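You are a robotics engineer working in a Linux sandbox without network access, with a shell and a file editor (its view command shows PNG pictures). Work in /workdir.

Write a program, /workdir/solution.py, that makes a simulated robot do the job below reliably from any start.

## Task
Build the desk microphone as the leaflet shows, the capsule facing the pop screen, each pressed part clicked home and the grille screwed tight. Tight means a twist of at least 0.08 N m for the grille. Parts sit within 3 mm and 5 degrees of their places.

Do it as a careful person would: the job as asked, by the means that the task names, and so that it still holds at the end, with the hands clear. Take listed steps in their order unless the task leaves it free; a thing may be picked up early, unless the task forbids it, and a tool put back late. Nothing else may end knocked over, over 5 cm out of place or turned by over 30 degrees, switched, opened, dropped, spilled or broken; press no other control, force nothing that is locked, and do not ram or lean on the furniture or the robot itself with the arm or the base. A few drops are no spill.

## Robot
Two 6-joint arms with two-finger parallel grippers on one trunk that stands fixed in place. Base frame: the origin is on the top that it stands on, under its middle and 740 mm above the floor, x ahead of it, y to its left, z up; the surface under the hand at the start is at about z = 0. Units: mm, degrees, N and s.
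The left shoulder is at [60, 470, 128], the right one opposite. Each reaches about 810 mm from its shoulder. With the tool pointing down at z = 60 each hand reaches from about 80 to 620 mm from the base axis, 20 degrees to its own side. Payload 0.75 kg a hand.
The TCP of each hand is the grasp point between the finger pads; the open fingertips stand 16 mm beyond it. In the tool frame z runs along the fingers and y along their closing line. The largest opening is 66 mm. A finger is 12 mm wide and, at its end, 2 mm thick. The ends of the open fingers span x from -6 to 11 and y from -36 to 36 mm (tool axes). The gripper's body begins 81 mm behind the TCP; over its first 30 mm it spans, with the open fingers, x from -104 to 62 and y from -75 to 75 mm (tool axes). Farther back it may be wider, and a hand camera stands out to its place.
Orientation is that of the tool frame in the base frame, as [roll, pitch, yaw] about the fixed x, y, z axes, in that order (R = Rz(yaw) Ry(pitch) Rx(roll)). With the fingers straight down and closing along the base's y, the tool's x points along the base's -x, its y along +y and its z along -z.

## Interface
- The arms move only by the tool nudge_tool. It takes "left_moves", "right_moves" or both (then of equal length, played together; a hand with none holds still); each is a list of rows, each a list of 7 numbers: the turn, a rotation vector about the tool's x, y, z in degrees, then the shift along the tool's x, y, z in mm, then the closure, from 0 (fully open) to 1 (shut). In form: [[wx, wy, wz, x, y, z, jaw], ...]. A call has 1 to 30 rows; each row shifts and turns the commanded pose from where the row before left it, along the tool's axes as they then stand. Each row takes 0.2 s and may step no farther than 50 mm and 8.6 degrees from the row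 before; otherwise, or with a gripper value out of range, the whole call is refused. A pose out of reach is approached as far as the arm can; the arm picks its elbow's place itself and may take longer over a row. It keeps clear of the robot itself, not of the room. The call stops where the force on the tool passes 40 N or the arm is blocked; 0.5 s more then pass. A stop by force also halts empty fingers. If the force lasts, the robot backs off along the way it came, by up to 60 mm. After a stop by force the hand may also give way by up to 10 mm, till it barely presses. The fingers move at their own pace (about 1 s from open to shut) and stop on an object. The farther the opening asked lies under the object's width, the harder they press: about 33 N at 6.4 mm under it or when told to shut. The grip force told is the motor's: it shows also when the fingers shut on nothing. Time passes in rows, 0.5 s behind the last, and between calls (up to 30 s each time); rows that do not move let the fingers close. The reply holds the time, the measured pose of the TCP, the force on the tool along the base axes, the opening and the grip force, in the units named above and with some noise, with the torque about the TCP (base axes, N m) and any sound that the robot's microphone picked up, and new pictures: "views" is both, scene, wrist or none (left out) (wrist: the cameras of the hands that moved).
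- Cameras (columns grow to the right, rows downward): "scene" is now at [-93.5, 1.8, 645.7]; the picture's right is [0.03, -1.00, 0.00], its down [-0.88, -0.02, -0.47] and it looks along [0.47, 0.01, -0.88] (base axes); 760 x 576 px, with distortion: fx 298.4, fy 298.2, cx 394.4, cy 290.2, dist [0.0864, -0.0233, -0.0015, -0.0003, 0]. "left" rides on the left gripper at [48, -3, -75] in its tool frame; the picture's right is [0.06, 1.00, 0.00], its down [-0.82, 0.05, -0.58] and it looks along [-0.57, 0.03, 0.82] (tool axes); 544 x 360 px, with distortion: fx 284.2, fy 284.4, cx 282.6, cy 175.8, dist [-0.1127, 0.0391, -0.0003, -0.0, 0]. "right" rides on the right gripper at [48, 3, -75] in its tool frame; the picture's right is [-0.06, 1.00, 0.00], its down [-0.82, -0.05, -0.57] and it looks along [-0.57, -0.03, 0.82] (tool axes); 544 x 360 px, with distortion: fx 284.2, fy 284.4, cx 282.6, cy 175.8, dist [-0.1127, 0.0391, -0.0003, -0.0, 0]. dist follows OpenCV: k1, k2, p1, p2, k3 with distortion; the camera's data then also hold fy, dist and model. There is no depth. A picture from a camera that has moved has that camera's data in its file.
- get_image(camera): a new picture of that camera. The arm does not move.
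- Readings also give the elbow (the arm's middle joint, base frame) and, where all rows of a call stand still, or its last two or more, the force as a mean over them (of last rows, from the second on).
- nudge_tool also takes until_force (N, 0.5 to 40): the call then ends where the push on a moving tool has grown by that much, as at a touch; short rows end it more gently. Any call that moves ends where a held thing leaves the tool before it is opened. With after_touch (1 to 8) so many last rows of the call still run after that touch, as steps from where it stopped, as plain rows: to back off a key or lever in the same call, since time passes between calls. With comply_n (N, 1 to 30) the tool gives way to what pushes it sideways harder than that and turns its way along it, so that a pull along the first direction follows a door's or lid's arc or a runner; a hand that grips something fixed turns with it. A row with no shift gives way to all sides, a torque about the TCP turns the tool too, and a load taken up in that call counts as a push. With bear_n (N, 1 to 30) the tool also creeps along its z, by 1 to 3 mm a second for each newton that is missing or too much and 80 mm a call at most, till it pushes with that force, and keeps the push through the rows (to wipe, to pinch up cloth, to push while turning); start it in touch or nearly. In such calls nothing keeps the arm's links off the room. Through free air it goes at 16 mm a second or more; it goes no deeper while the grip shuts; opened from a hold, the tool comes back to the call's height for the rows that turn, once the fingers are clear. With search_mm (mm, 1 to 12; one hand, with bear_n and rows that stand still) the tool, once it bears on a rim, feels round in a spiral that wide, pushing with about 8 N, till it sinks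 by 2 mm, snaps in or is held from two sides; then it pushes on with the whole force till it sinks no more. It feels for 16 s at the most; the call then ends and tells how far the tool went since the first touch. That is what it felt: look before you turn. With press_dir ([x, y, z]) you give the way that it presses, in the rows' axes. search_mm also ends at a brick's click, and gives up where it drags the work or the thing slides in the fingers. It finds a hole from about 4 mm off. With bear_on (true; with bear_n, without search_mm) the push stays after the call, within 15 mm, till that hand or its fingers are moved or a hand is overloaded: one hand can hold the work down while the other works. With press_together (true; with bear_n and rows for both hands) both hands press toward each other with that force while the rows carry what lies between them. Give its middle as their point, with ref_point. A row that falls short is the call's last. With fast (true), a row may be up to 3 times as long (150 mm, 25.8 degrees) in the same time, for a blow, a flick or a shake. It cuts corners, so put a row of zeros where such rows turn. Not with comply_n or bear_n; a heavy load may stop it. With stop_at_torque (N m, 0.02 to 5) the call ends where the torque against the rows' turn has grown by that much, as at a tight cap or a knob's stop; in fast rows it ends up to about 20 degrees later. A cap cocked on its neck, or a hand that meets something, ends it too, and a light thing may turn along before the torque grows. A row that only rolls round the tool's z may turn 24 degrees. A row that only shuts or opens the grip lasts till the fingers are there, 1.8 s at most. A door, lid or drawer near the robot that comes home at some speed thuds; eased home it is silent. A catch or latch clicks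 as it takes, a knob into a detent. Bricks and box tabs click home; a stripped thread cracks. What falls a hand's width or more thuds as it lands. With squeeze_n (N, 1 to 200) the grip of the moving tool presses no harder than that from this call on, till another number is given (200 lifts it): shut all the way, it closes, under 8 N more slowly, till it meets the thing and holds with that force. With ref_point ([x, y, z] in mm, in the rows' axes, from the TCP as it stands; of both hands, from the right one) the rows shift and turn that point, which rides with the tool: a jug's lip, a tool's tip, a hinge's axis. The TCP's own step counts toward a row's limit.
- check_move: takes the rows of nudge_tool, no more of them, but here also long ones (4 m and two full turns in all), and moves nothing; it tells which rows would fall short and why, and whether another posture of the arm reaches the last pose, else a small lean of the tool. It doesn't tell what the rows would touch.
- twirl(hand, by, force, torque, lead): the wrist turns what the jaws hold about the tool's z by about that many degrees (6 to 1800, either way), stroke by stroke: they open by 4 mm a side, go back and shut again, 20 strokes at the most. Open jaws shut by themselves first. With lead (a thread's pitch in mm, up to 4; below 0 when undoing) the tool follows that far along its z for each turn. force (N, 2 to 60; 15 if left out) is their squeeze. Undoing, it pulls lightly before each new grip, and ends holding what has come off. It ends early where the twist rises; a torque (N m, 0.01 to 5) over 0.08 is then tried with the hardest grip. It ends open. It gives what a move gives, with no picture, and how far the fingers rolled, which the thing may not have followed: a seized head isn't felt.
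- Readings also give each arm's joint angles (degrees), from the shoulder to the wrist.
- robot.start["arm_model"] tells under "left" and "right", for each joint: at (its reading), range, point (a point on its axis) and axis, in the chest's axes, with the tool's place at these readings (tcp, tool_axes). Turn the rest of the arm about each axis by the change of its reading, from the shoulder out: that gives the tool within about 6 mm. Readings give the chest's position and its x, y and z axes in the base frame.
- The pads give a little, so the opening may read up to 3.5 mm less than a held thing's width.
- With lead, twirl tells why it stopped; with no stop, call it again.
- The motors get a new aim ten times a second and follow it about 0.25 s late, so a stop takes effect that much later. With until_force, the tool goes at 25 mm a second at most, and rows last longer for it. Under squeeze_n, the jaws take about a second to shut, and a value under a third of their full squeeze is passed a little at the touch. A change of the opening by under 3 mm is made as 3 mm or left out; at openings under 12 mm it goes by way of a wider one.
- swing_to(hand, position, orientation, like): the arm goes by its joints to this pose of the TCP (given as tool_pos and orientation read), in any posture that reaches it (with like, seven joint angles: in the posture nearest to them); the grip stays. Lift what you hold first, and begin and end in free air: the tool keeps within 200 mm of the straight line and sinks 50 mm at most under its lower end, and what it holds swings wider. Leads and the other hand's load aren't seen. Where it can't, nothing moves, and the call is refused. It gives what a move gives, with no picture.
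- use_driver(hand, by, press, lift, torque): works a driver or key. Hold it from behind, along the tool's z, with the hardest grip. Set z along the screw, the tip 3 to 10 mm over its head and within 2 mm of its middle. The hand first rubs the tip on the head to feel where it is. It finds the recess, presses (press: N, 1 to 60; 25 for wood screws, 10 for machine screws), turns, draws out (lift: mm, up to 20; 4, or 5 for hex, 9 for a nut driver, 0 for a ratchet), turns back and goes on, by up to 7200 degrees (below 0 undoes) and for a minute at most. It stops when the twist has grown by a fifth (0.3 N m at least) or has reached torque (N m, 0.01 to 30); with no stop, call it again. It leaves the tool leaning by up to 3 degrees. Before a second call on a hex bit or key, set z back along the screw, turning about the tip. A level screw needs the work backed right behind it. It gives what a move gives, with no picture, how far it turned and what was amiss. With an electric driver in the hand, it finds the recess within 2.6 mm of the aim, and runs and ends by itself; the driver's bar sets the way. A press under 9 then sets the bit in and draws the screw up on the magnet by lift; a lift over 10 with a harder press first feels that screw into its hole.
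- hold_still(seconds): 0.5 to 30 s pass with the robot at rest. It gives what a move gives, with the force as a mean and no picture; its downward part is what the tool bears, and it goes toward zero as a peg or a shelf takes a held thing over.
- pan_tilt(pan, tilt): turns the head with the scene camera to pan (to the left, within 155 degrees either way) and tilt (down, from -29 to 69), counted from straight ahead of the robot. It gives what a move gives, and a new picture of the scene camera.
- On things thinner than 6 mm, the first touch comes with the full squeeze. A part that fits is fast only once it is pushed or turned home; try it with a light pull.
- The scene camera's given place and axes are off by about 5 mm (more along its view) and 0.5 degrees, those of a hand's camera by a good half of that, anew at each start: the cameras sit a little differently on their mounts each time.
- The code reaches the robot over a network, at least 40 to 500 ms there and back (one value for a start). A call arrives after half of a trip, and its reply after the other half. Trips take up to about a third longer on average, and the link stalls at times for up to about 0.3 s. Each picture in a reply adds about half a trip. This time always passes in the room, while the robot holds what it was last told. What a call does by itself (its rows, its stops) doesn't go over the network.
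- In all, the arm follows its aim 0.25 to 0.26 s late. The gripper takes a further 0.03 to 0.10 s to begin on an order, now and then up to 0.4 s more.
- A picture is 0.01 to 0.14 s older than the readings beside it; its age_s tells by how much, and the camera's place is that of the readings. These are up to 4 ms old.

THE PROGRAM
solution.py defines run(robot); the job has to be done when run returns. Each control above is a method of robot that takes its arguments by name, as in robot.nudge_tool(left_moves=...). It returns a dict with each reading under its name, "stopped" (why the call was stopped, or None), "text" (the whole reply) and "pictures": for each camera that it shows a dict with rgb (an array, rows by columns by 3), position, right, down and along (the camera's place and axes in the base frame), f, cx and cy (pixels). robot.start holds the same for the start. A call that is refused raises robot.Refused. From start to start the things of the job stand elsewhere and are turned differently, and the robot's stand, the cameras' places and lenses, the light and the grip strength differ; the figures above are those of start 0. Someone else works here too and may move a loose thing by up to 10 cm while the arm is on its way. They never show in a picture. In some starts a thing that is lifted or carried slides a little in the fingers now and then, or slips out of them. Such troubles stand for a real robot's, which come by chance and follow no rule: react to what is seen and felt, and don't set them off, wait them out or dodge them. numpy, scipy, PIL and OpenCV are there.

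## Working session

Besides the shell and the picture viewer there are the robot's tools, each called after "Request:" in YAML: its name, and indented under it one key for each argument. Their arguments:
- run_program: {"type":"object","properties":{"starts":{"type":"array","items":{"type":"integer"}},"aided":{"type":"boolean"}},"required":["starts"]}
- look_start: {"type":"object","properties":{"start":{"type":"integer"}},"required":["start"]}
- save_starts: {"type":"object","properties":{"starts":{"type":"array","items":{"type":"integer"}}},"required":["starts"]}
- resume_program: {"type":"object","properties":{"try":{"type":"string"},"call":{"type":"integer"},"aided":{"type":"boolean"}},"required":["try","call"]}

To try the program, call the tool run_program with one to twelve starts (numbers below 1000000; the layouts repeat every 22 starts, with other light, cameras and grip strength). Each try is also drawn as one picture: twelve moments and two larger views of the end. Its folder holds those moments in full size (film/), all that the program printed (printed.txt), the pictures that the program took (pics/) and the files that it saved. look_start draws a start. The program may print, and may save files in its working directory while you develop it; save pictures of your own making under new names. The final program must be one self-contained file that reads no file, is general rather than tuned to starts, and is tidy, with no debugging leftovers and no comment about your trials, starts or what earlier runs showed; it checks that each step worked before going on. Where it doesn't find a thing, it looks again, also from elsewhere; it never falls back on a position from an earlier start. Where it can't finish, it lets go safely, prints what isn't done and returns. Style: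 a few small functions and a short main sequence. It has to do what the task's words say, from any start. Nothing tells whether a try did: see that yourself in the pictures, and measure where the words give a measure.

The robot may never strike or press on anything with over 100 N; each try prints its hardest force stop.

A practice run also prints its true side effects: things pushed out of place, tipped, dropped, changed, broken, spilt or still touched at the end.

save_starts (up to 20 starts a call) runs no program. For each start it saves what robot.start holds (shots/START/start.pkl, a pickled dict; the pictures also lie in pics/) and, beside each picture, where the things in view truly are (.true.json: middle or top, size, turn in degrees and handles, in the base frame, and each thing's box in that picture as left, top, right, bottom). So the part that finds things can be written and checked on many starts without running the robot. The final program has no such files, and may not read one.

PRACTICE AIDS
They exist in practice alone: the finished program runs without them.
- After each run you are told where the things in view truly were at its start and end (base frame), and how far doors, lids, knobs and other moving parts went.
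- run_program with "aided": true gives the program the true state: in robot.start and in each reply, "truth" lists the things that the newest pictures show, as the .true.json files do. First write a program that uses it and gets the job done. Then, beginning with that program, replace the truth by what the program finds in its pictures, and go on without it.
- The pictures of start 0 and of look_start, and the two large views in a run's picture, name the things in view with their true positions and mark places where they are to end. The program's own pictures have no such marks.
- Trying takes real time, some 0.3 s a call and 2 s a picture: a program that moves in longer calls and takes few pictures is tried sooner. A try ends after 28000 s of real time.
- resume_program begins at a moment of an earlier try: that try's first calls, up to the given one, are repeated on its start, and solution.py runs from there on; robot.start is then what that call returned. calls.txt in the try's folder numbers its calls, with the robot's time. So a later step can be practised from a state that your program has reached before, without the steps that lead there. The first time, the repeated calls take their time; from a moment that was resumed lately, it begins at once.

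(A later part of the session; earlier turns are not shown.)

```bash
cd /workdir; cat src/50_belief* src/60_arm*
```

```text
# ---------------------------------------------------------------- what is known, and how well

class Belief:
    """One Kalman filter over the errors of the arms and the spots of the things."""

    NOISE = np.diag(np.array([0.15, 0.15, 0.1, 0.25, 0.25, 0.3]) ** 2)

    def __init__(self):
        self.mean, self.covariance = np.zeros(0), np.zeros((0, 0))

    def unknown(self, value, sigma):
        index = len(self.mean) + np.arange(len(sigma))
        self.mean = np.r_[self.mean, value]
        self.covariance = np.pad(self.covariance, (0, len(sigma)))
        self.covariance[index, index] = np.square(sigma)
        return Unknown(self, index)

    def predict(self, model, unknowns):
        """The pose that model() gives, how it depends on the unknowns, and its covariance."""
        T, J = model(), np.zeros((6, len(self.mean)))
        for k in np.concatenate([u.index for u in unknowns]):
            self.mean[k] += 0.01
            J[:, k] = between(T, model()) / 0.01
            self.mean[k] -= 0.01
        return T, J, J @ self.covariance @ J.T + self.NOISE

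    def learn(self, model, unknowns, seen, covariance):
        """Takes in that the predicted pose, sharpened by a picture, has become seen."""
        before = self.mean.copy()
        for _ in range(3):
            T, J, S = self.predict(model, unknowns)
            gain = self.covariance @ J.T @ inv(S)
            self.mean = before + gain @ (between(T, seen) + J @ (self.mean - before))
        self.covariance = self.covariance - gain @ (S - covariance) @ gain.T


class Unknown:
    def __init__(self, belief, index):
        self.belief, self.index = belief, index

    @property
    def value(self):
        return self.belief.mean[self.index]

    @property
    def sigma(self):
        return np.sqrt(self.belief.covariance[self.index, self.index])

    def reset(self, value, sigma):
        self.belief.mean[self.index] = value
        self.belief.covariance[self.index] = self.belief.covariance[:, self.index] = 0
        self.loosen(sigma)

    def loosen(self, sigma):
        self.belief.covariance[self.index, self.index] += np.square(sigma)


# ---------------------------------------------------------------- an arm

UPPER_ARM, FOREARM, HAND = np.array([59.6, 0, 300]), 300, 199.8
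LOWEST, HIGHEST = np.array([-165, -98, 22, -168, 12, -168]), np.array([165, 66, 172, 168, 121, 168])
PARKED = np.array([0, -14, 90, 0, 104, 0.0])
PLAY = np.array([0.16, 0.9, 0.35, 0.08, 0.25, 0.2])  # how far friction keeps a moving joint behind its command
STIFFNESS = np.array([300, 300, 300, 60, 120, 60])  # N m per radian
LIGHT, HARD = 12, 31  # N: the push that slides a part on, and the one that clicks it home
MOUNTS = {'left': [-28.07, -26.48, 83.6, 48, -3, -75], 'right': [-26.9, -28.55, 90.16, 48, 3, -75]}
FINGER_BALLS = np.array([[1.5, 1, 15, 1], [7.5, 1, 15, 1], [4, 2.5, 9, 4], [3, 4.5, 0, 7], [2, 9, -18, 11],
                         [0, 14, -42, 17], [0, 17, -66, 20]])
HAND_BALLS = np.array([[0, -55, -100, 24], [0, -20, -102, 26], [0, 20, -102, 26], [0, 55, -100, 24],
                       [46, -9, -90, 17], [46, 9, -90, 17], [-48, 0, -112, 24], [-78, 0, -116, 26],
                       [-102, 0, -120, 26], [0, 0, -135, 36], [0, 0, -170, 33], [0, 0, -200, 33]])


def drawn_in(joints):
    """The posture that faces the same way with the hand drawn in as when parked."""
    return PARKED + joints * [1, 0, 0, 0, 0, 1]


class Arm:
    """Moves one arm by its joints. Poses are true ones: the readings corrected by the calibration."""

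    def __init__(self, robot, side, belief):
        self.robot, self.side, self.sign = robot, side, {'left': -1, 'right': 1}[side]
        self.shoulder = np.array([60, -470 * self.sign, 128.0])
        self.offsets = belief.unknown(np.zeros(6), [2, 2, 2.5, 4, 4, 4])
        self.flange = belief.unknown([0, 0, 0, -1, 0, -1], [0.3, 0.3, 0.3, 0.7, 0.5, 0.7])
        self.mount = twist(np.array(MOUNTS[side]))
        self.jaw, self.slack, self.clicked = 0.0, np.zeros(6), False  # slack: the command less the reading
        self.load, self.held, self.width = None, None, 0  # what it holds, its pose in the tool and its width
        self.read(robot.start)

    # kinematics

    def links(self, joints):
        """The frames of the forearm and of the tool."""
        q1, q2, q3, q4, q5, q6 = np.moveaxis(joints * [self.sign, 1, 1, self.sign, 1, self.sign], -1, 0)
        forearm = pose(self.shoulder) @ turn(Z, q1) @ turn(Y, q2) @ pose(UPPER_ARM) @ turn(Y, q3)
        return forearm, forearm @ shift(z=FOREARM) @ turn(Z, q4) @ turn(Y, q5) @ turn(Z, q6) @ shift(z=HAND)

    def angles(self, T):
        """The inverse of links, with the elbow up and the wrist bent down."""
        x, y, z = np.moveaxis(T[..., :3, 3] - HAND * T[..., :3, 2] - self.shoulder, -1, 0)
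        upper, far, crank = np.linalg.norm(UPPER_ARM), np.sqrt(x * x + y * y + z * z), heading(UPPER_ARM[::-2])
        elbow = np.arccos(np.clip((far ** 2 - upper ** 2 - FOREARM ** 2) / (2 * upper * FOREARM), -1, 1))
        q1, q3 = heading((x, y)), np.degrees(elbow) + crank
        q2 = heading((z, np.hypot(x, y))) - heading((upper + FOREARM * np.cos(elbow), FOREARM * np.sin(elbow))) - crank
        M = np.moveaxis(turn(Y, -q2 - q3) @ turn(Z, -q1) @ T, (-2, -1), (0, 1))
        q4, q5, q6 = heading(M[:, 2]), np.degrees(np.arccos(M[2, 2].clip(-1, 1))), heading((-M[2, 0], M[2, 1]))
        return np.stack([self.sign * q1, q2, q3, self.sign * q4, q5, self.sign * q6], -1)

    def tool(self, joints=None):
        return self.links((self.joints if joints is None else joints) + self.offsets.value)[1] @ twist(self.flange.value)

    def camera(self):
        return self.tool() @ self.mount

    def solve(self, T):
        return self.angles(T @ inv(twist(self.flange.value))) - self.offsets.value

    def strain(self, joints):
        """A cost that grows toward the joints' limits and is infinite beyond them."""
        room = np.minimum(joints - LOWEST, HIGHEST - joints)
        room[..., 2] = np.minimum(room[..., 2], room[..., 2] + self.offsets.value[2])
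        cost = (np.maximum(1 - room / 20, 0) ** 2).sum(-1) * 3 + (joints[..., 3] / 70) ** 2 + (joints[..., 5] / 200) ** 2
        wrist = apply(self.links(joints)[0], [FOREARM * Z])[..., 0, :] - self.shoulder
        ahead = (wrist * turn(Z, self.sign * joints[..., 0])[..., :3, 0]).sum(-1)
        return np.where((room.min(-1) > 0) & (ahead > 70), cost, np.inf)

    def balls(self, joints, opening, load=np.zeros((0, 3))):
        """Centres and radii of balls that fill the arm and cover the points of its load."""
        fingers = FINGER_BALLS + [0, opening / 2, 0, 0]
        hand = np.vstack([fingers, fingers * [1, -1, 1, 1], HAND_BALLS, np.c_[load, np.zeros(len(load))]])
        forearm = apply(self.links(joints + self.offsets.value)[0], np.outer(np.arange(0, FOREARM, 43), Z))
        return np.concatenate([apply(self.tool(joints), hand[:, :3]), forearm], -2), np.r_[hand[:, 3], [35] * 7]

    def lever(self, point):
        """How a point that rides with the tool moves with each joint, in mm per degree."""
        here = apply(self.tool(), [point])
        return (apply(self.tool(self.joints + 0.01 * np.eye(6)), [point]) - here)[:, 0].T / 0.01

    # readings and moves

    def read(self, reply):
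        axes = Rotation.from_euler('xyz', reply[self.side + '_orientation'], degrees=True).as_matrix()
        self.joints = self.angles(pose(reply[self.side + '_tool_pos'], axes))
        self.force = np.array(reply[self.side + '_contact_force'])
        self.opening, self.reply = reply[self.side + '_opening'], reply
        self.clicked |= 'snap' in reply.get('heard', '')
        return reply

    def picture(self):
        self.command([self.joints + self.slack], views='wrist')
        picture = Picture(self.reply['pictures'][self.side])
        picture.camera = self.camera()
        picture.mask_fingers(inv(self.mount), self.opening)
        return picture

    def find_mount(self):
        """Places the camera by the edges of the fingers in its picture."""
        picture = Picture(self.robot.start['pictures'][self.side])
        edges = [Wire([(c[k], c[k + 1]) for c in finger_corners(self.opening) for k in (0, 2, 3)])]
        prior, covariance = inv(self.mount), np.diag(np.array([0.3, 0.3, 0.3, 4, 4, 4]) ** 2)
        fits = [picture.refine(edges, prior @ shift(*v), prior, covariance, (8, 5, 3, 2, 1.5))
                for v in itertools.product((-4, 0, 4), (-3, 0, 3), (-4, 0, 4))]
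        self.mount = inv(max(fits, key=lambda f: f[0])[1])

    def rows(self, commands):
        poses = self.links(np.array(commands))[1]
        return [[*between(a, b).tolist(), self.jaw] for a, b in zip(poses, poses[1:])]

    def barred(self, path):
        """The places on a path, from 0 to 1, where the robot says that it would fall short."""
        picks = np.linspace(len(path) - 1, 0, min(len(path), 30)).round().astype(int)[::-1]
        text = self.robot.check_move(**{self.side + '_moves': self.rows([self.joints + self.slack, *path[picks]])})['text']
        short = re.search(r'fall short: row ([\d, ]+)', text)
        return [int(row) / len(picks) for row in short[1].split(',')] if short else []

    def command(self, commands, **options):
        """Plays joint commands; tells whether they ran to their end."""
        path = [self.joints + self.slack]
        for goal in commands:
            path.extend(self.pace(path[-1], goal, 45))
        for k in range(0, len(path) - 1, 30):
            batch = path[k:k + 31]
            self.read(self.robot.nudge_tool(**{self.side + '_moves': self.rows(batch)}, **options))
            stopped = self.reply['stopped'] or 'out of reach' in self.reply['text']
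            self.slack = np.zeros(6) if stopped else batch[-1] - self.joints
            if self.load and ('left the tool' in str(stopped) or self.opening < 0.6 * self.width):
                part, self.load = self.load, None
                part.astray = True
                raise Trouble(f'the {part.name} slipped out of the fingers')
            if stopped:
                return False
        return True

    def follow(self, path):
        """Goes through free air along a path of joint angles, leading each joint by its play."""
        steps = np.diff([self.joints, *path], axis=0)
        leads, lead = [], self.slack.clip(-PLAY, PLAY)
        for step in steps:
            lead = np.where(abs(step) > 0.03, PLAY * np.sign(step), lead)
            leads.append(lead)
        before = self.joints
        if not self.command([self.joints + leads[0], *(np.array(path) + leads)]):
            raise Trouble(f'the {self.side} arm was stopped: {self.reply["stopped"] or "out of reach"}')
        ran = (abs(self.joints - before) > 0.3) & (abs(steps[-1]) > 0.1)
        self.slack = np.where(ran, lead, self.slack.clip(-PLAY, PLAY))

    def pace(self, a, b, step=36):
        """The joint angles on the way from a to b, a row apart."""
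        tools = self.links(np.linspace(a, b, 9))[1]
        turned, shifted = 8 * np.max([np.linalg.norm(between(A, B).reshape(2, 3), axis=1)
                                      for A, B in zip(tools, tools[1:])], 0)
        return np.linspace(a, b, int(max(5.5 * turned, shifted) / step) + 2)[1:]

    def line(self, target, step=12):
        """Moves the tool in a straight line."""
        start = self.tool()
        way = between(start, target)
        count = int(max(np.linalg.norm(way[:3]) / 4, np.linalg.norm(way[3:]) / step)) + 1
        path = self.solve(np.array([start @ twist(way * (k + 1) / count) for k in range(count)]))
        if abs(path - path.clip(LOWEST, HIGHEST)).max() > 5 or abs(np.diff([self.joints, *path], axis=0)).max() > 25:
            raise Trouble(f'the {self.side} arm does not reach far enough')
        self.follow(path)

    def settle(self, target, point=PAD, tolerance=0.6, away=Z):
        """Brings a point that rides with the tool to where the target pose has it.

        The joints stick, so every try backs away and comes in by the same stroke, aimed anew by the last miss.
        It ends where it touches something.
        """
        goal = self.solve(target)
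        back = self.solve(pose(10 * away) @ target) - goal
        play = PLAY * np.where(back > -0.01, 1, -1)
        aim = goal - play
        for gain in (1, 0.6, 0.6, 0.5, 0.5, 0.5, 0.5, 0):
            stroke = [aim + share * back for share in (1, 0.5, 0.15, 0, 0)]
            if not self.command([self.joints + play, *[aim + back + 2.4 * play] * 2, *stroke]):
                raise Trouble(f'the {self.side} arm was stopped')
            miss = (apply(target, [point]) - apply(self.tool(), [point]))[0]
            miss -= 0.6 * (miss @ away) * away
            askew = np.linalg.norm(between(self.tool(), target)[:3])
            if max(np.linalg.norm(miss), askew / 1.5) < tolerance or np.linalg.norm(self.force) > LIGHT:
                return
            aim = aim + gain * (goal - self.joints)

    def press(self, point, depth, firm=-np.inf, beyond=3.5):
        """Lowers a point that rides with the tool by depth, or a little beyond, and gives what is left of depth.

        It ends at a click or at a light resistance, but within firm of the depth it pushes hard.
        """
        def height():
            return apply(self.tool(), [point])[0, 2]

        start, top = self.links(self.joints + self.slack)[1], height()
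        sunk, push, step, self.clicked = 0, 0, 2.5, False
        for _ in range(50):
            limit = HARD if depth - sunk < firm else LIGHT
            spent = push > 1.6 * limit or self.force[2] > (limit if push > 4 else HARD)
            if spent or self.clicked or sunk > depth + beyond:
                break
            spring = np.degrees(np.degrees(self.lever(point)[2]) / 1000 * -push / STIFFNESS)
            if not self.command([self.angles(shift(z=-sunk - step) @ start) + spring]):
                break
            gained = top - height() - sunk
            sunk += gained
            push = push + 4 if gained < 0.35 * step else max(push - 2.5 * max(gained - step, 0), 0)
            step = np.clip(min(1.5 * gained, (depth - sunk) / 2), 2, 7)
        return depth - sunk

    def relax(self):
        """Takes the spring out of the joints, bit by bit as long as they still push."""
        for _ in range(8):
            if self.force[2] > 5:
                self.command([self.joints + self.slack * max(1 - 0.8 / (abs(self.slack).max() + 1e-6), 0)])
        self.slack = self.slack.clip(-PLAY, PLAY)
        self.command([self.joints])

    def grip(self, opening, **options):
        self.jaw = float(np.clip(1 - opening / WIDEST, 0, 1))
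        self.read(self.robot.nudge_tool(**{self.side + '_moves': [[0] * 6 + [self.jaw]]}, **options))
```

```bash
cd /workdir; cat src/70_bench* src/75_finding*
```

```text
# ---------------------------------------------------------------- the bench

POLE = [Solid(116, 0, 14), Solid(92, 0, 82), Solid(44, 0, 700, shift(12) @ turn(Y, -15))]
BASE = [Solid(210, 0, 80), Solid(140, 80, 160)]
WALL = [Solid((3000, 300), 0, 900, shift(y=270))]  # what may stand behind the leaflet
RAISES = np.array([[0, a, b, 0, -a - b, 0] for a in (0, -5, -12, -22, -36, -50) for b in (0, -10, -25, -45, 15, 35)])
LIFTS = np.array([shift(z=up) for up in (0, 40, 100, 200)])
RETREATS = np.array([shift(z=-back) for back in (0, 40, 100)])
STEPS = np.array(list(itertools.product(*[(-2, 0, 2)] * 3, *[(-4, 0, 4)] * 2, [0])))


def ways_out(arm, joints, gaps, climbs):
    """Postures near the given one: raised, drawn back, and in so many small steps toward wider gaps."""
    tools = LIFTS[:, None] @ arm.tool(joints) @ RETREATS
    postures = [*joints + RAISES[1:], *arm.solve(tools.reshape(-1, 4, 4)[1:])]
    for _ in range(climbs):
        options = joints + STEPS
        joints = options[(gaps(options) - 3 * arm.strain(options).clip(0, 99)).argmax()]
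        postures.append(joints)
    return postures


class Bench:
    """The two arms and all that stands between them."""

    def __init__(self, robot):
        self.robot, self.belief = robot, Belief()
        self.arms = [Arm(robot, side, self.belief) for side in ('left', 'right')]
        self.foot, self.rack, self.leaflet, self.parts = make_foot(), make_rack(), make_leaflet(), make_parts()
        self.loose = [self.foot, self.leaflet, self.rack, *sorted(self.parts, key=Thing.plainness)]
        self.standing = []  # the things whose places are known
        for thing in self.loose:
            thing.spot = self.belief.unknown(np.zeros(6), np.zeros(6))

    def put(self, thing, rest, spot, sigma):
        """Notes that a thing stands at a spot: x, y, yaw and, unless it lies flat on the table, lift and lean."""
        thing.rest = rest
        thing.spot.reset([*spot, 0, 0, 0][:6], [*sigma, 0, 0, 0][:6])
        if thing not in self.standing:
            self.standing.append(thing)

    def place(self, thing, T, rest, sigma):
        """Notes that a thing was found at T, resting in that way."""
        spot = T @ inv(rest)
        free_turn = len(thing.turns) > 2 and abs(rest[2, 2]) > 0.9
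        self.put(thing, rest, [*spot[:2, 3], heading(spot[:, 0]), spot[2, 3]], [sigma, sigma, 0 if free_turn else 4])

    def lose(self, part):
        """Notes that a part is not where it was thought to be, and may lie any way up."""
        part.astray = True
        if part in self.standing:
            self.standing.remove(part)

    def leave(self, thing, T):
        """Notes that a thing was let go at T."""
        middle = apply(T, thing.points()).mean(0)
        self.put(thing, shift(*-middle) @ T, [*middle[:2], 0, middle[2]], [1.5, 1.5, 1.5, 1.5, 2, 2])

    def join(self, part):
        """Notes that a part is now one with the foot."""
        self.loose.remove(part)
        self.standing.remove(part)
        self.foot.fitted += tuple(moved(part.shape, part.seat))

    def seat(self, part, T):
        """Of the poses in which a part may sit on the foot, the nearest to T."""
        return min(part.seat @ turn(Z, part.turns), key=lambda seat: np.linalg.norm(between(self.foot.pose() @ seat, T)[:3]))

    def seated(self, part):
        """Whether a part stands on its seat, or so little above it as it does before it is made fast."""
        if part not in self.standing:
            return False
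        miss = between(self.foot.pose() @ self.seat(part, part.pose()), part.pose())
        return np.linalg.norm(miss[:2]) < 6 and np.linalg.norm(miss[3:5]) < 4 and abs(miss[5]) < part.play + 1

    def holder(self):
        return next((arm for arm in self.arms if arm.load), None)

    def other(self, arm):
        return self.arms[arm is self.arms[0]]

    def fixed(self):
        return POLE + [solid for arm in self.arms for solid in moved(BASE, shift(*arm.shoulder[:2]))]

    def solids(self, skip=()):
        return [solid for thing in self.standing if thing not in skip
                for solid in moved(thing.solids(), thing.pose()) if not solid.mark]

    # keeping clear

    def clearance(self, arm, joints, opening, load=np.zeros((0, 3)), skip=(), tips=0):
        """The smallest gap between the arm and the things, for each of the postures.

        The fingertips and the load count as that much farther from the table as tips says.
        """
        centres, radii = arm.balls(joints, opening, load)
        gap = centres[..., 2] + tips * (radii < 12)
        wall = moved(WALL, self.leaflet.pose()) if self.leaflet in self.standing else []
        for solid in self.fixed() + wall + self.solids(skip):
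            gap = np.minimum(gap, solid.distance(centres))
        return (gap - radii).min(-1)

    def apart(self, arm, joints, opening, load=np.zeros((0, 3))):
        """The smallest gap between the arm in these postures and the other one as it stands."""
        other = self.other(arm)
        (a, ra), (b, rb) = arm.balls(joints, opening, load), other.balls(other.joints, other.opening)
        return (np.linalg.norm(a[..., None, :] - b, axis=-1) - ra[:, None] - rb).min((-1, -2))

    def route(self, arm, goal, margin=25, climbs=0):
        """A path of joint angles to the goal that keeps clear, by way of raised or drawn back postures where needed."""
        load = apply(arm.held, arm.load.points()) if arm.load else np.zeros((0, 3))
        ends = np.array([arm.joints, goal])

        def gaps(path):
            return np.minimum(self.clearance(arm, path, arm.opening, load), self.apart(arm, path, arm.opening, load))

        def clear(path):
            away = np.linalg.norm(arm.tool(path)[:, None, :3, 3] - arm.tool(ends)[:, :3, 3], axis=-1)
            return gaps(path) >= np.minimum((tight + 0.15 * away).min(1), margin)

        tight = np.minimum(gaps(ends) - 1.5, margin)
        vias = np.vstack([PARKED, *(ways_out(arm, end, gaps, climbs) for end in ends)])
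        nodes = np.vstack([ends, vias[np.isfinite(arm.strain(vias)) & clear(vias)]])
        lengths, known, refusals = np.linalg.norm(nodes - nodes[:, None], axis=-1) + 5, set(), 0
        while refusals < 15:
            total, onward = dijkstra(lengths, indices=1, return_predecessors=True)
            if np.isinf(total[0]):
                break
            legs = [(0, onward[0])]
            while legs[-1][1] != 1:
                legs.append((legs[-1][1], onward[legs[-1][1]]))
            for a, b in sorted(set(legs) - known, key=min):
                if not clear(np.linspace(nodes[a], nodes[b], int(abs(nodes[a] - nodes[b]).max() / 1.5) + 2)).all():
                    break
                known.add((a, b))
            else:
                paths = [arm.pace(nodes[a], nodes[b]) for a, b in legs]
                path = np.vstack(paths)
                barred = arm.barred(path)
                if not barred:
                    return path
                a, b = legs[np.searchsorted(np.cumsum([len(part) for part in paths]), barred[0] * len(path) - 0.5)]
                refusals += 1
            lengths[a, b] = lengths[b, a] = np.inf
        if margin > 8:
            return self.route(arm, goal, margin / 2 if climbs else margin, 20)
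        raise Trouble(f'the {arm.side} arm finds no clear way')

    def park(self, arm):
        if abs(arm.joints - PARKED)[:3].max() > 15:
            arm.follow(self.route(arm, PARKED))

    def go(self, arm, target, margin=25):
        self.park(self.other(arm))
        arm.follow(self.route(arm, arm.solve(target), margin))

    # looking

    def look(self, arm, thing, picture=None, needed=SEEN):
        """Fits a standing thing in the hand's picture and learns from it; tells whether it is there."""
        picture = picture or arm.picture()
        arm.offsets.loosen([0.03] * 6)
        unknowns = [arm.offsets, arm.flange, thing.spot]

        def model():
            return inv(arm.camera()) @ thing.pose()

        cover = moved(self.solids([thing]), inv(arm.camera()))
        cover += moved(arm.load.shape, inv(arm.mount) @ arm.held) if arm.load else []
        prior, _, covariance = self.belief.predict(model, unknowns)
        quality, seen, covariance = thing.fit(picture, prior, covariance, cover)
        if quality < needed:
            return False
        self.belief.learn(model, unknowns, seen, covariance)
        return True

    def viewpoints(self, arm, point, distance, thing, margin):
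        """Clear tool poses whose camera sees the point past the fingertips, with their costs: easy and new ones first."""
        sight = turn(Y, -16)[:3, 2] * distance + arm.mount[:3, 3]
        poses = np.array([pose(point) @ turn(Z, a) @ turn(Y, 106 + slope) @ pose(-sight)
                          for a in ANY_TURN for slope in (53, 68, 83)])
        joints = arm.solve(poses)
        cost = arm.strain(joints) + abs(joints - arm.joints).max(-1) / 60
        cost += np.where(self.clearance(arm, joints, arm.opening) < margin, np.inf, 0)
        for T in thing.views if thing else ():
            cost += 4 * np.maximum(1 - np.degrees(Rotation.from_matrix((inv(T) @ poses)[:, :3, :3]).magnitude()) / 80, 0)
        sights = np.linspace((poses @ arm.mount)[:, :3, 3], point, 25)
        for solid in self.fixed() + self.solids([thing]):
            cost += 3 * (solid.distance(sights).min(0) < 12)
        return [(cost[k], poses[k]) for k in np.argsort(cost) if np.isfinite(cost[k])]


# ---------------------------------------------------------------- finding things in a picture

GRID = 3  # mm between the places that are tried
PLACES = np.stack(np.meshgrid(np.arange(-360, 660, GRID), np.arange(-540, 540, GRID), [0.0]), -1)[:, :, 0]
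LIKELY, SURE = 0.2, 0.3  # the scores from which a find is worth a closer look, and is taken without one
HEAD_VIEWS = (0, 69), (0, 45), (50, 65), (-50, 65), (150, 65)


def oddness(means, tint):
    """How unlike a tint the means of Picture.tints are; about 1 is still the same."""
    looks = np.concatenate([means[..., :3], np.sqrt(abs(means[..., 3:4] - means[..., :1] ** 2))], -1)
    return np.linalg.norm((looks - tint) / ([0.3, 0.08, 0.1, 0.15] + np.abs(tint) * [0.25, 0.5, 0.6, 0.2]), axis=-1)


def box_sum(image, mm):
    return cv2.boxFilter(image, -1, (int(mm / GRID) | 1,) * 2, normalize=False)


class Search:
    """The search for one thing in one picture.

    Colours and bare table round about tell where to try, the outline tells whether it is there.
    In a hand's picture it keeps to the surroundings of the aim, the point that was looked at.
    """

    def __init__(self, bench, picture, thing, aim=None):
        self.bench, self.picture, self.thing, self.aim, self.view = bench, picture, thing, aim, inv(picture.camera)
        self.others = others = bench.fixed() + bench.solids([thing, *bench.parts] if thing is bench.rack else [thing])
        self.cover, self.places = moved(others, self.view), PLACES.copy()
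        plates = moved(bench.foot.shape[:1], bench.foot.pose()) if bench.foot in bench.standing and thing.astray else []
        for plate in plates:
            self.places[plate.distance(PLACES + 10 * Z) < 0, 2] = PLATE
        self.open = picture.free * (1 - self.shade([s for s in others if not any((s.frame == p.frame).all() for p in plates)]))
        near = self.pixels(PLACES[np.linalg.norm(PLACES - [200, 0, 0], axis=-1) < 330])
        u, v = near[picture.shows(near)].round().astype(int).T
        table = self.open[v, u] * (1 - self.shade(plates)[v, u]) > 0
        self.tints = picture.tints((v[table], u[table]) if table.sum() > 100 else picture.free > 0)
        grey = np.exp(-((self.tints[..., :3] / np.float32([0.9, 0.16, 0.16])) ** 2).sum(-1) ** 2)
        self.bare = np.maximum(grey, self.shade(plates)) * (1 - cv2.dilate(picture.edge_maps().max(0), np.ones((2, 2))) ** 10)

    def shade(self, solids):
        return cv2.dilate(self.picture.silhouette(solids, self.view), np.ones((5, 5))).astype(np.float32)

    def pixels(self, points):
        seen = apply(self.view, points.reshape(-1, 3))
        return np.where(seen[:, 2:] > 40, self.picture.project(seen), -9).reshape(*points.shape[:-1], 2)

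    def span(self, T, mm):
        """How many pixels so many mm are at T."""
        return int(mm * self.picture.lens[0, 0] / np.linalg.norm((self.view @ T)[:3, 3])) + 1

    def proposals(self, rest, count):
        """The places that suit the thing best."""
        size = np.ptp(apply(rest, self.thing.points()), axis=0)
        width, around = 0.9 * np.sqrt(size[0] * size[1]), size[:2].max() + 0.7 * size[2] + 6
        at = self.pixels(self.places + size[2] / 2 * Z).astype(np.float32)
        seen, tints, bare = (cv2.remap(image, at, None, cv2.INTER_LINEAR)
                             for image in (self.open, self.tints * self.open[..., None], self.bare * self.open))
        area = box_sum(seen, width) + 0.01
        rim, bare_rim = (box_sum(image, around + 24) - box_sum(image, around) + 5 for image in (seen, bare))
        odd = 0.6 * oddness(box_sum(tints, width) / area[..., None], self.thing.tint) + 2 * (1 - area / area.max()) ** 2
        odd += 2 * (1 - bare_rim / rim) + 3 * (box_sum(bare, width) / area) ** 2
        for place in self.thing.not_at:
            odd[np.linalg.norm(PLACES[..., :2] - place, axis=-1) < 25] = np.inf
        if self.aim is not None:
            aside = np.linalg.norm((PLACES - self.aim)[..., :2], axis=-1)
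            odd[aside > 180] = np.inf
            yield self.places[np.unravel_index(aside.argmin(), aside.shape)]
        for _ in range(count):
            row, column = np.unravel_index(odd.argmin(), odd.shape)
            if odd[row, column] < 3.3:
                yield self.places[row, column]
            cv2.circle(odd, (int(column), int(row)), int(0.9 * width / GRID), 9, -1)

    def rate(self, T, reach):
        """Slides the thing from T onto the edges near by: its score and its pose, at the same height."""
        shape, eye = [*self.thing.shape, *self.thing.grain], self.picture.camera[:3, 3]
        votes, seen = self.picture.slide(shape, self.view @ T, reach, self.cover)
        middle = self.thing.points().mean(0)
        before, after = apply(T, [middle])[0], apply(self.picture.camera @ seen, [middle])[0]
        return votes, pose(eye + (after - eye) * (before - eye)[2] / (after - eye)[2] - before) @ T

    def in_view(self, T):
        """The share of its outline that shows if the thing is at T."""
        seen, shape = self.view @ T, self.thing.shape
        return self.picture.trace(shape, seen, self.cover)[3].sum() / outline(shape, inv(seen)[:3, 3])[2].sum()

    def judge(self, T, reach=3):
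        """How surely the thing is at T, by its outline, its colours and what is round it, with that pose trimmed."""
        votes, T = self.rate(T, reach)
        inside = self.picture.silhouette(self.thing.shape, self.view @ T)
        rim = (cv2.dilate(inside, np.ones((15, 15))) - cv2.dilate(inside, np.ones((7, 7)))) * self.open
        if not inside.any() or votes <= 0:
            return 0, T
        odd = oddness(np.average(self.tints[inside > 0], 0, self.open[inside > 0] + 0.02), self.thing.tint)
        alone = ((rim * self.bare).sum() + 20) / (rim.sum() + 20)
        return votes * np.sqrt(self.in_view(T)) * np.exp(-odd ** 2 / 6) * (0.25 + 0.75 * alone), T

    def has_room(self, T, height):
        """Whether all else leaves room for the thing at T, at that height above its lowest point."""
        points = apply(T, self.thing.points())
        core = (0.7 * points + 0.3 * points.mean(0)) * [1, 1, 0] + (points[:, 2].min() + height) * Z
        return all(solid.distance(core).min() > 0 for solid in self.others)

    def on_table(self, tip):
        """Poses in which the thing may rest, tipped over by so much."""
        rest = self.thing.resting(tip)
        radius = np.linalg.norm(np.ptp(apply(rest, self.thing.points())[:, :2], axis=0)) / 2
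        for place in self.proposals(rest, 3 if radius > 70 else 6):
            pixels = self.span(pose(place), radius)
            step = np.clip(300 / pixels, 8, 15)
            tries = [self.rate(T, int(0.6 * pixels) + 4) for T in self.turned(pose(place) @ rest, rest, step)]
            for _, T in sorted(tries, key=lambda t: -t[0])[:3]:
                finer = T @ inv(rest) @ turn(Z, step / 3 * np.arange(-2, 3)) @ rest
                yield max((self.rate(F, int(0.1 * pixels) + 2) for F in finer), key=lambda t: t[0])[1], rest

    def turned(self, T, rest, step):
        """All the different poses that come of turning the thing on the spot."""
        span = 360 / len(self.thing.turns) if abs(rest[2, 2]) > 0.9 else 360
        return T @ inv(rest) @ turn(Z, np.arange(0, span, step)) @ rest

    def finds(self):
        """What was found, the likeliest first: scores, poses, and the parts of the poses that are the rests."""
        bench, thing, upright = self.bench, self.thing, []
        if thing.berth is not None and bench.rack in bench.standing:
            upright += [T for T in bench.rack.pose() @ turn(Z, HALF_TURN) @ thing.berth if self.has_room(T, 25)]
        if thing.astray:
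            upright += [bench.foot.pose() @ thing.seat @ shift(z=z) for z in (1, thing.depth)]
        finds = [(*self.judge(T, self.span(T, 15)), shift(z=T[2, 3])) for T in upright]
        for tip in thing.tips if thing.astray else thing.laid or thing.tips[:thing.berth is None]:
            finds += [(*self.judge(T), rest) for T, rest in self.on_table(tip) if self.has_room(T, 5)]
        if thing is bench.leaflet:
            finds = [(score, T, rest) for score, T, rest in finds if T[:3, 1] @ T[:3, 3] > 0]  # it faces the robot
        return sorted(finds, key=lambda find: -find[0] * (0.8 if lean(find[1]) > 150 else 1))

    def sharpen(self, T, rest):
        """In a close picture: the score and the pose of the best fit near T."""
        A = np.column_stack([between(rest, twist(v) @ rest) for v in np.eye(6)])
        covariance = A * np.square([0.3, 0.3, 5, 3, 3, 0.5]) @ A.T
        quality, seen, _ = self.thing.fit(self.picture, self.view @ T, covariance, self.cover, 6)
        T = self.picture.camera @ seen
        return np.sqrt(quality * self.judge(T, 1)[0]), T


def notice(bench, picture, thing, needed, aim=None):
    """Searches a picture for a thing and notes where it is; tells whether it was found."""
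    for score, T, rest in Search(bench, picture, thing, aim).finds()[:1]:
        if score > needed:
            bench.place(thing, T, rest, 6)
            thing.score = score if aim is None else 0
            return True
    return False


def still_there(bench, picture, thing):
    """Whether a picture from the head leaves no doubt that a thing is where it was."""
    if thing not in bench.standing:
        return False
    search = Search(bench, picture, thing)
    if search.in_view(thing.pose()) < 0.5 or (thing in bench.parts and bench.seated(thing)):
        return True
    before, thing.score = thing.score, search.judge(thing.pose(), 5)[0]
    return thing.score > max(0.7 * before, 0.15)


def head_picture(bench, pan, tilt):
    """A picture from the head, whose camera is set right by the foot once the hands have measured that."""
    picture = Picture(bench.robot.pan_tilt(pan=pan, tilt=tilt)['pictures']['scene'])
    if bench.foot in bench.standing and bench.foot.spot.sigma[0] < 4:
        score, T = Search(bench, picture, bench.foot).judge(bench.foot.pose(), 9)
        if score > max(0.8 * bench.foot.score, SURE):
            picture.camera[:3, 3] += (bench.foot.pose() - T)[:3, 3]
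    return picture


def survey(bench):
    """Parks the arms and turns the head until every loose thing is either where it was or found anew."""
    for arm in bench.arms:
        bench.park(arm)
    picture = functools.cache(lambda view: head_picture(bench, *view))
    parts = [thing for thing in bench.loose if thing in bench.parts and all(arm.load is not thing for arm in bench.arms)]
    for group in ([bench.foot, bench.leaflet, bench.rack], parts):
        missing = [thing for thing in group if not still_there(bench, picture(HEAD_VIEWS[0]), thing)]
        for view, needed in itertools.product(HEAD_VIEWS, (0.5, 0.4, SURE, LIKELY)):
            missing = [thing for thing in missing if not notice(
                bench, picture(view), thing, max(needed, SURE * (thing in (bench.foot, bench.rack))))]
    bench.standing = [thing for thing in bench.standing if thing not in missing]


def approach(bench, arms, point, distance, thing=None, margin=25):
    """Brings the camera of the handiest arm to look at a point, at a thing from a new side; gives that arm."""
    views = [(cost + np.linalg.norm(point - arm.shoulder) / 60, arm, T) for arm in arms
             for cost, T in bench.viewpoints(arm, point, distance, thing, margin)[:12]]
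    for _, arm, T in sorted(views, key=lambda view: view[0]):
        if permitted(bench, arm, T):
            if thing:
                thing.views += (T,)
            bench.go(arm, T, margin)
            return arm
    return None


def sweep(bench, parts):
    """Looks all over the table with the hands' cameras for those of the parts that the head does not see."""
    for aim in np.array(list(itertools.product((320, 60), (-330, -110, 110, 330), [0.0]))):
        missing = [part for part in parts if part not in bench.standing]
        arm = missing and approach(bench, bench.arms, aim, 320)
        if arm:
            picture = arm.picture()
            for part in missing:
                notice(bench, picture, part, SURE, aim)


def inspect(bench, part):
    """Looks closely at a part, from further sides while in doubt; tells whether it is there, or near by."""
    aim, searches, guesses = part.middle(), [], []
    for needed in (0.42, 0.25, LIKELY):
        arm = approach(bench, bench.arms, aim, 170 + np.ptp(part.points()) / 2, part)
        if arm is None:
            break
        search = Search(bench, arm.picture(), part, aim)
        searches.append(search)
        guesses += [(search.sharpen(T, rest)[1], rest) for _, T, rest in search.finds()[:6]]
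        scores = [np.mean([each.sharpen(*guess)[0] for each in searches]) for guess in guesses]
        if max(scores, default=0) > needed:
            bench.place(part, *guesses[np.argmax(scores)], 3)
            if bench.look(arm, part, search.picture):
                return True
    return False


def locate(bench, part):
    """Makes sure of where everything is, and of the foot and the part exactly."""
    survey(bench)
    if bench.foot.spot.sigma[0] > 4:
        arm = approach(bench, bench.arms, bench.foot.middle(), 260, bench.foot)
        if not (arm and bench.look(arm, bench.foot)):
            raise Trouble('the foot is not where it seemed to be')
    if bench.holder() or bench.seated(part):
        return
    sweep(bench, [part])
    if part not in bench.standing:
        part.astray, part.not_at = True, ()
        raise Trouble(f'the {part.name} is nowhere to be seen')
    seemed = part.middle()[:2]
    if not inspect(bench, part):
        part.not_at += (seemed,)
        bench.standing.remove(part)
        raise Trouble(f'the {part.name} is not where it seemed to be')
```

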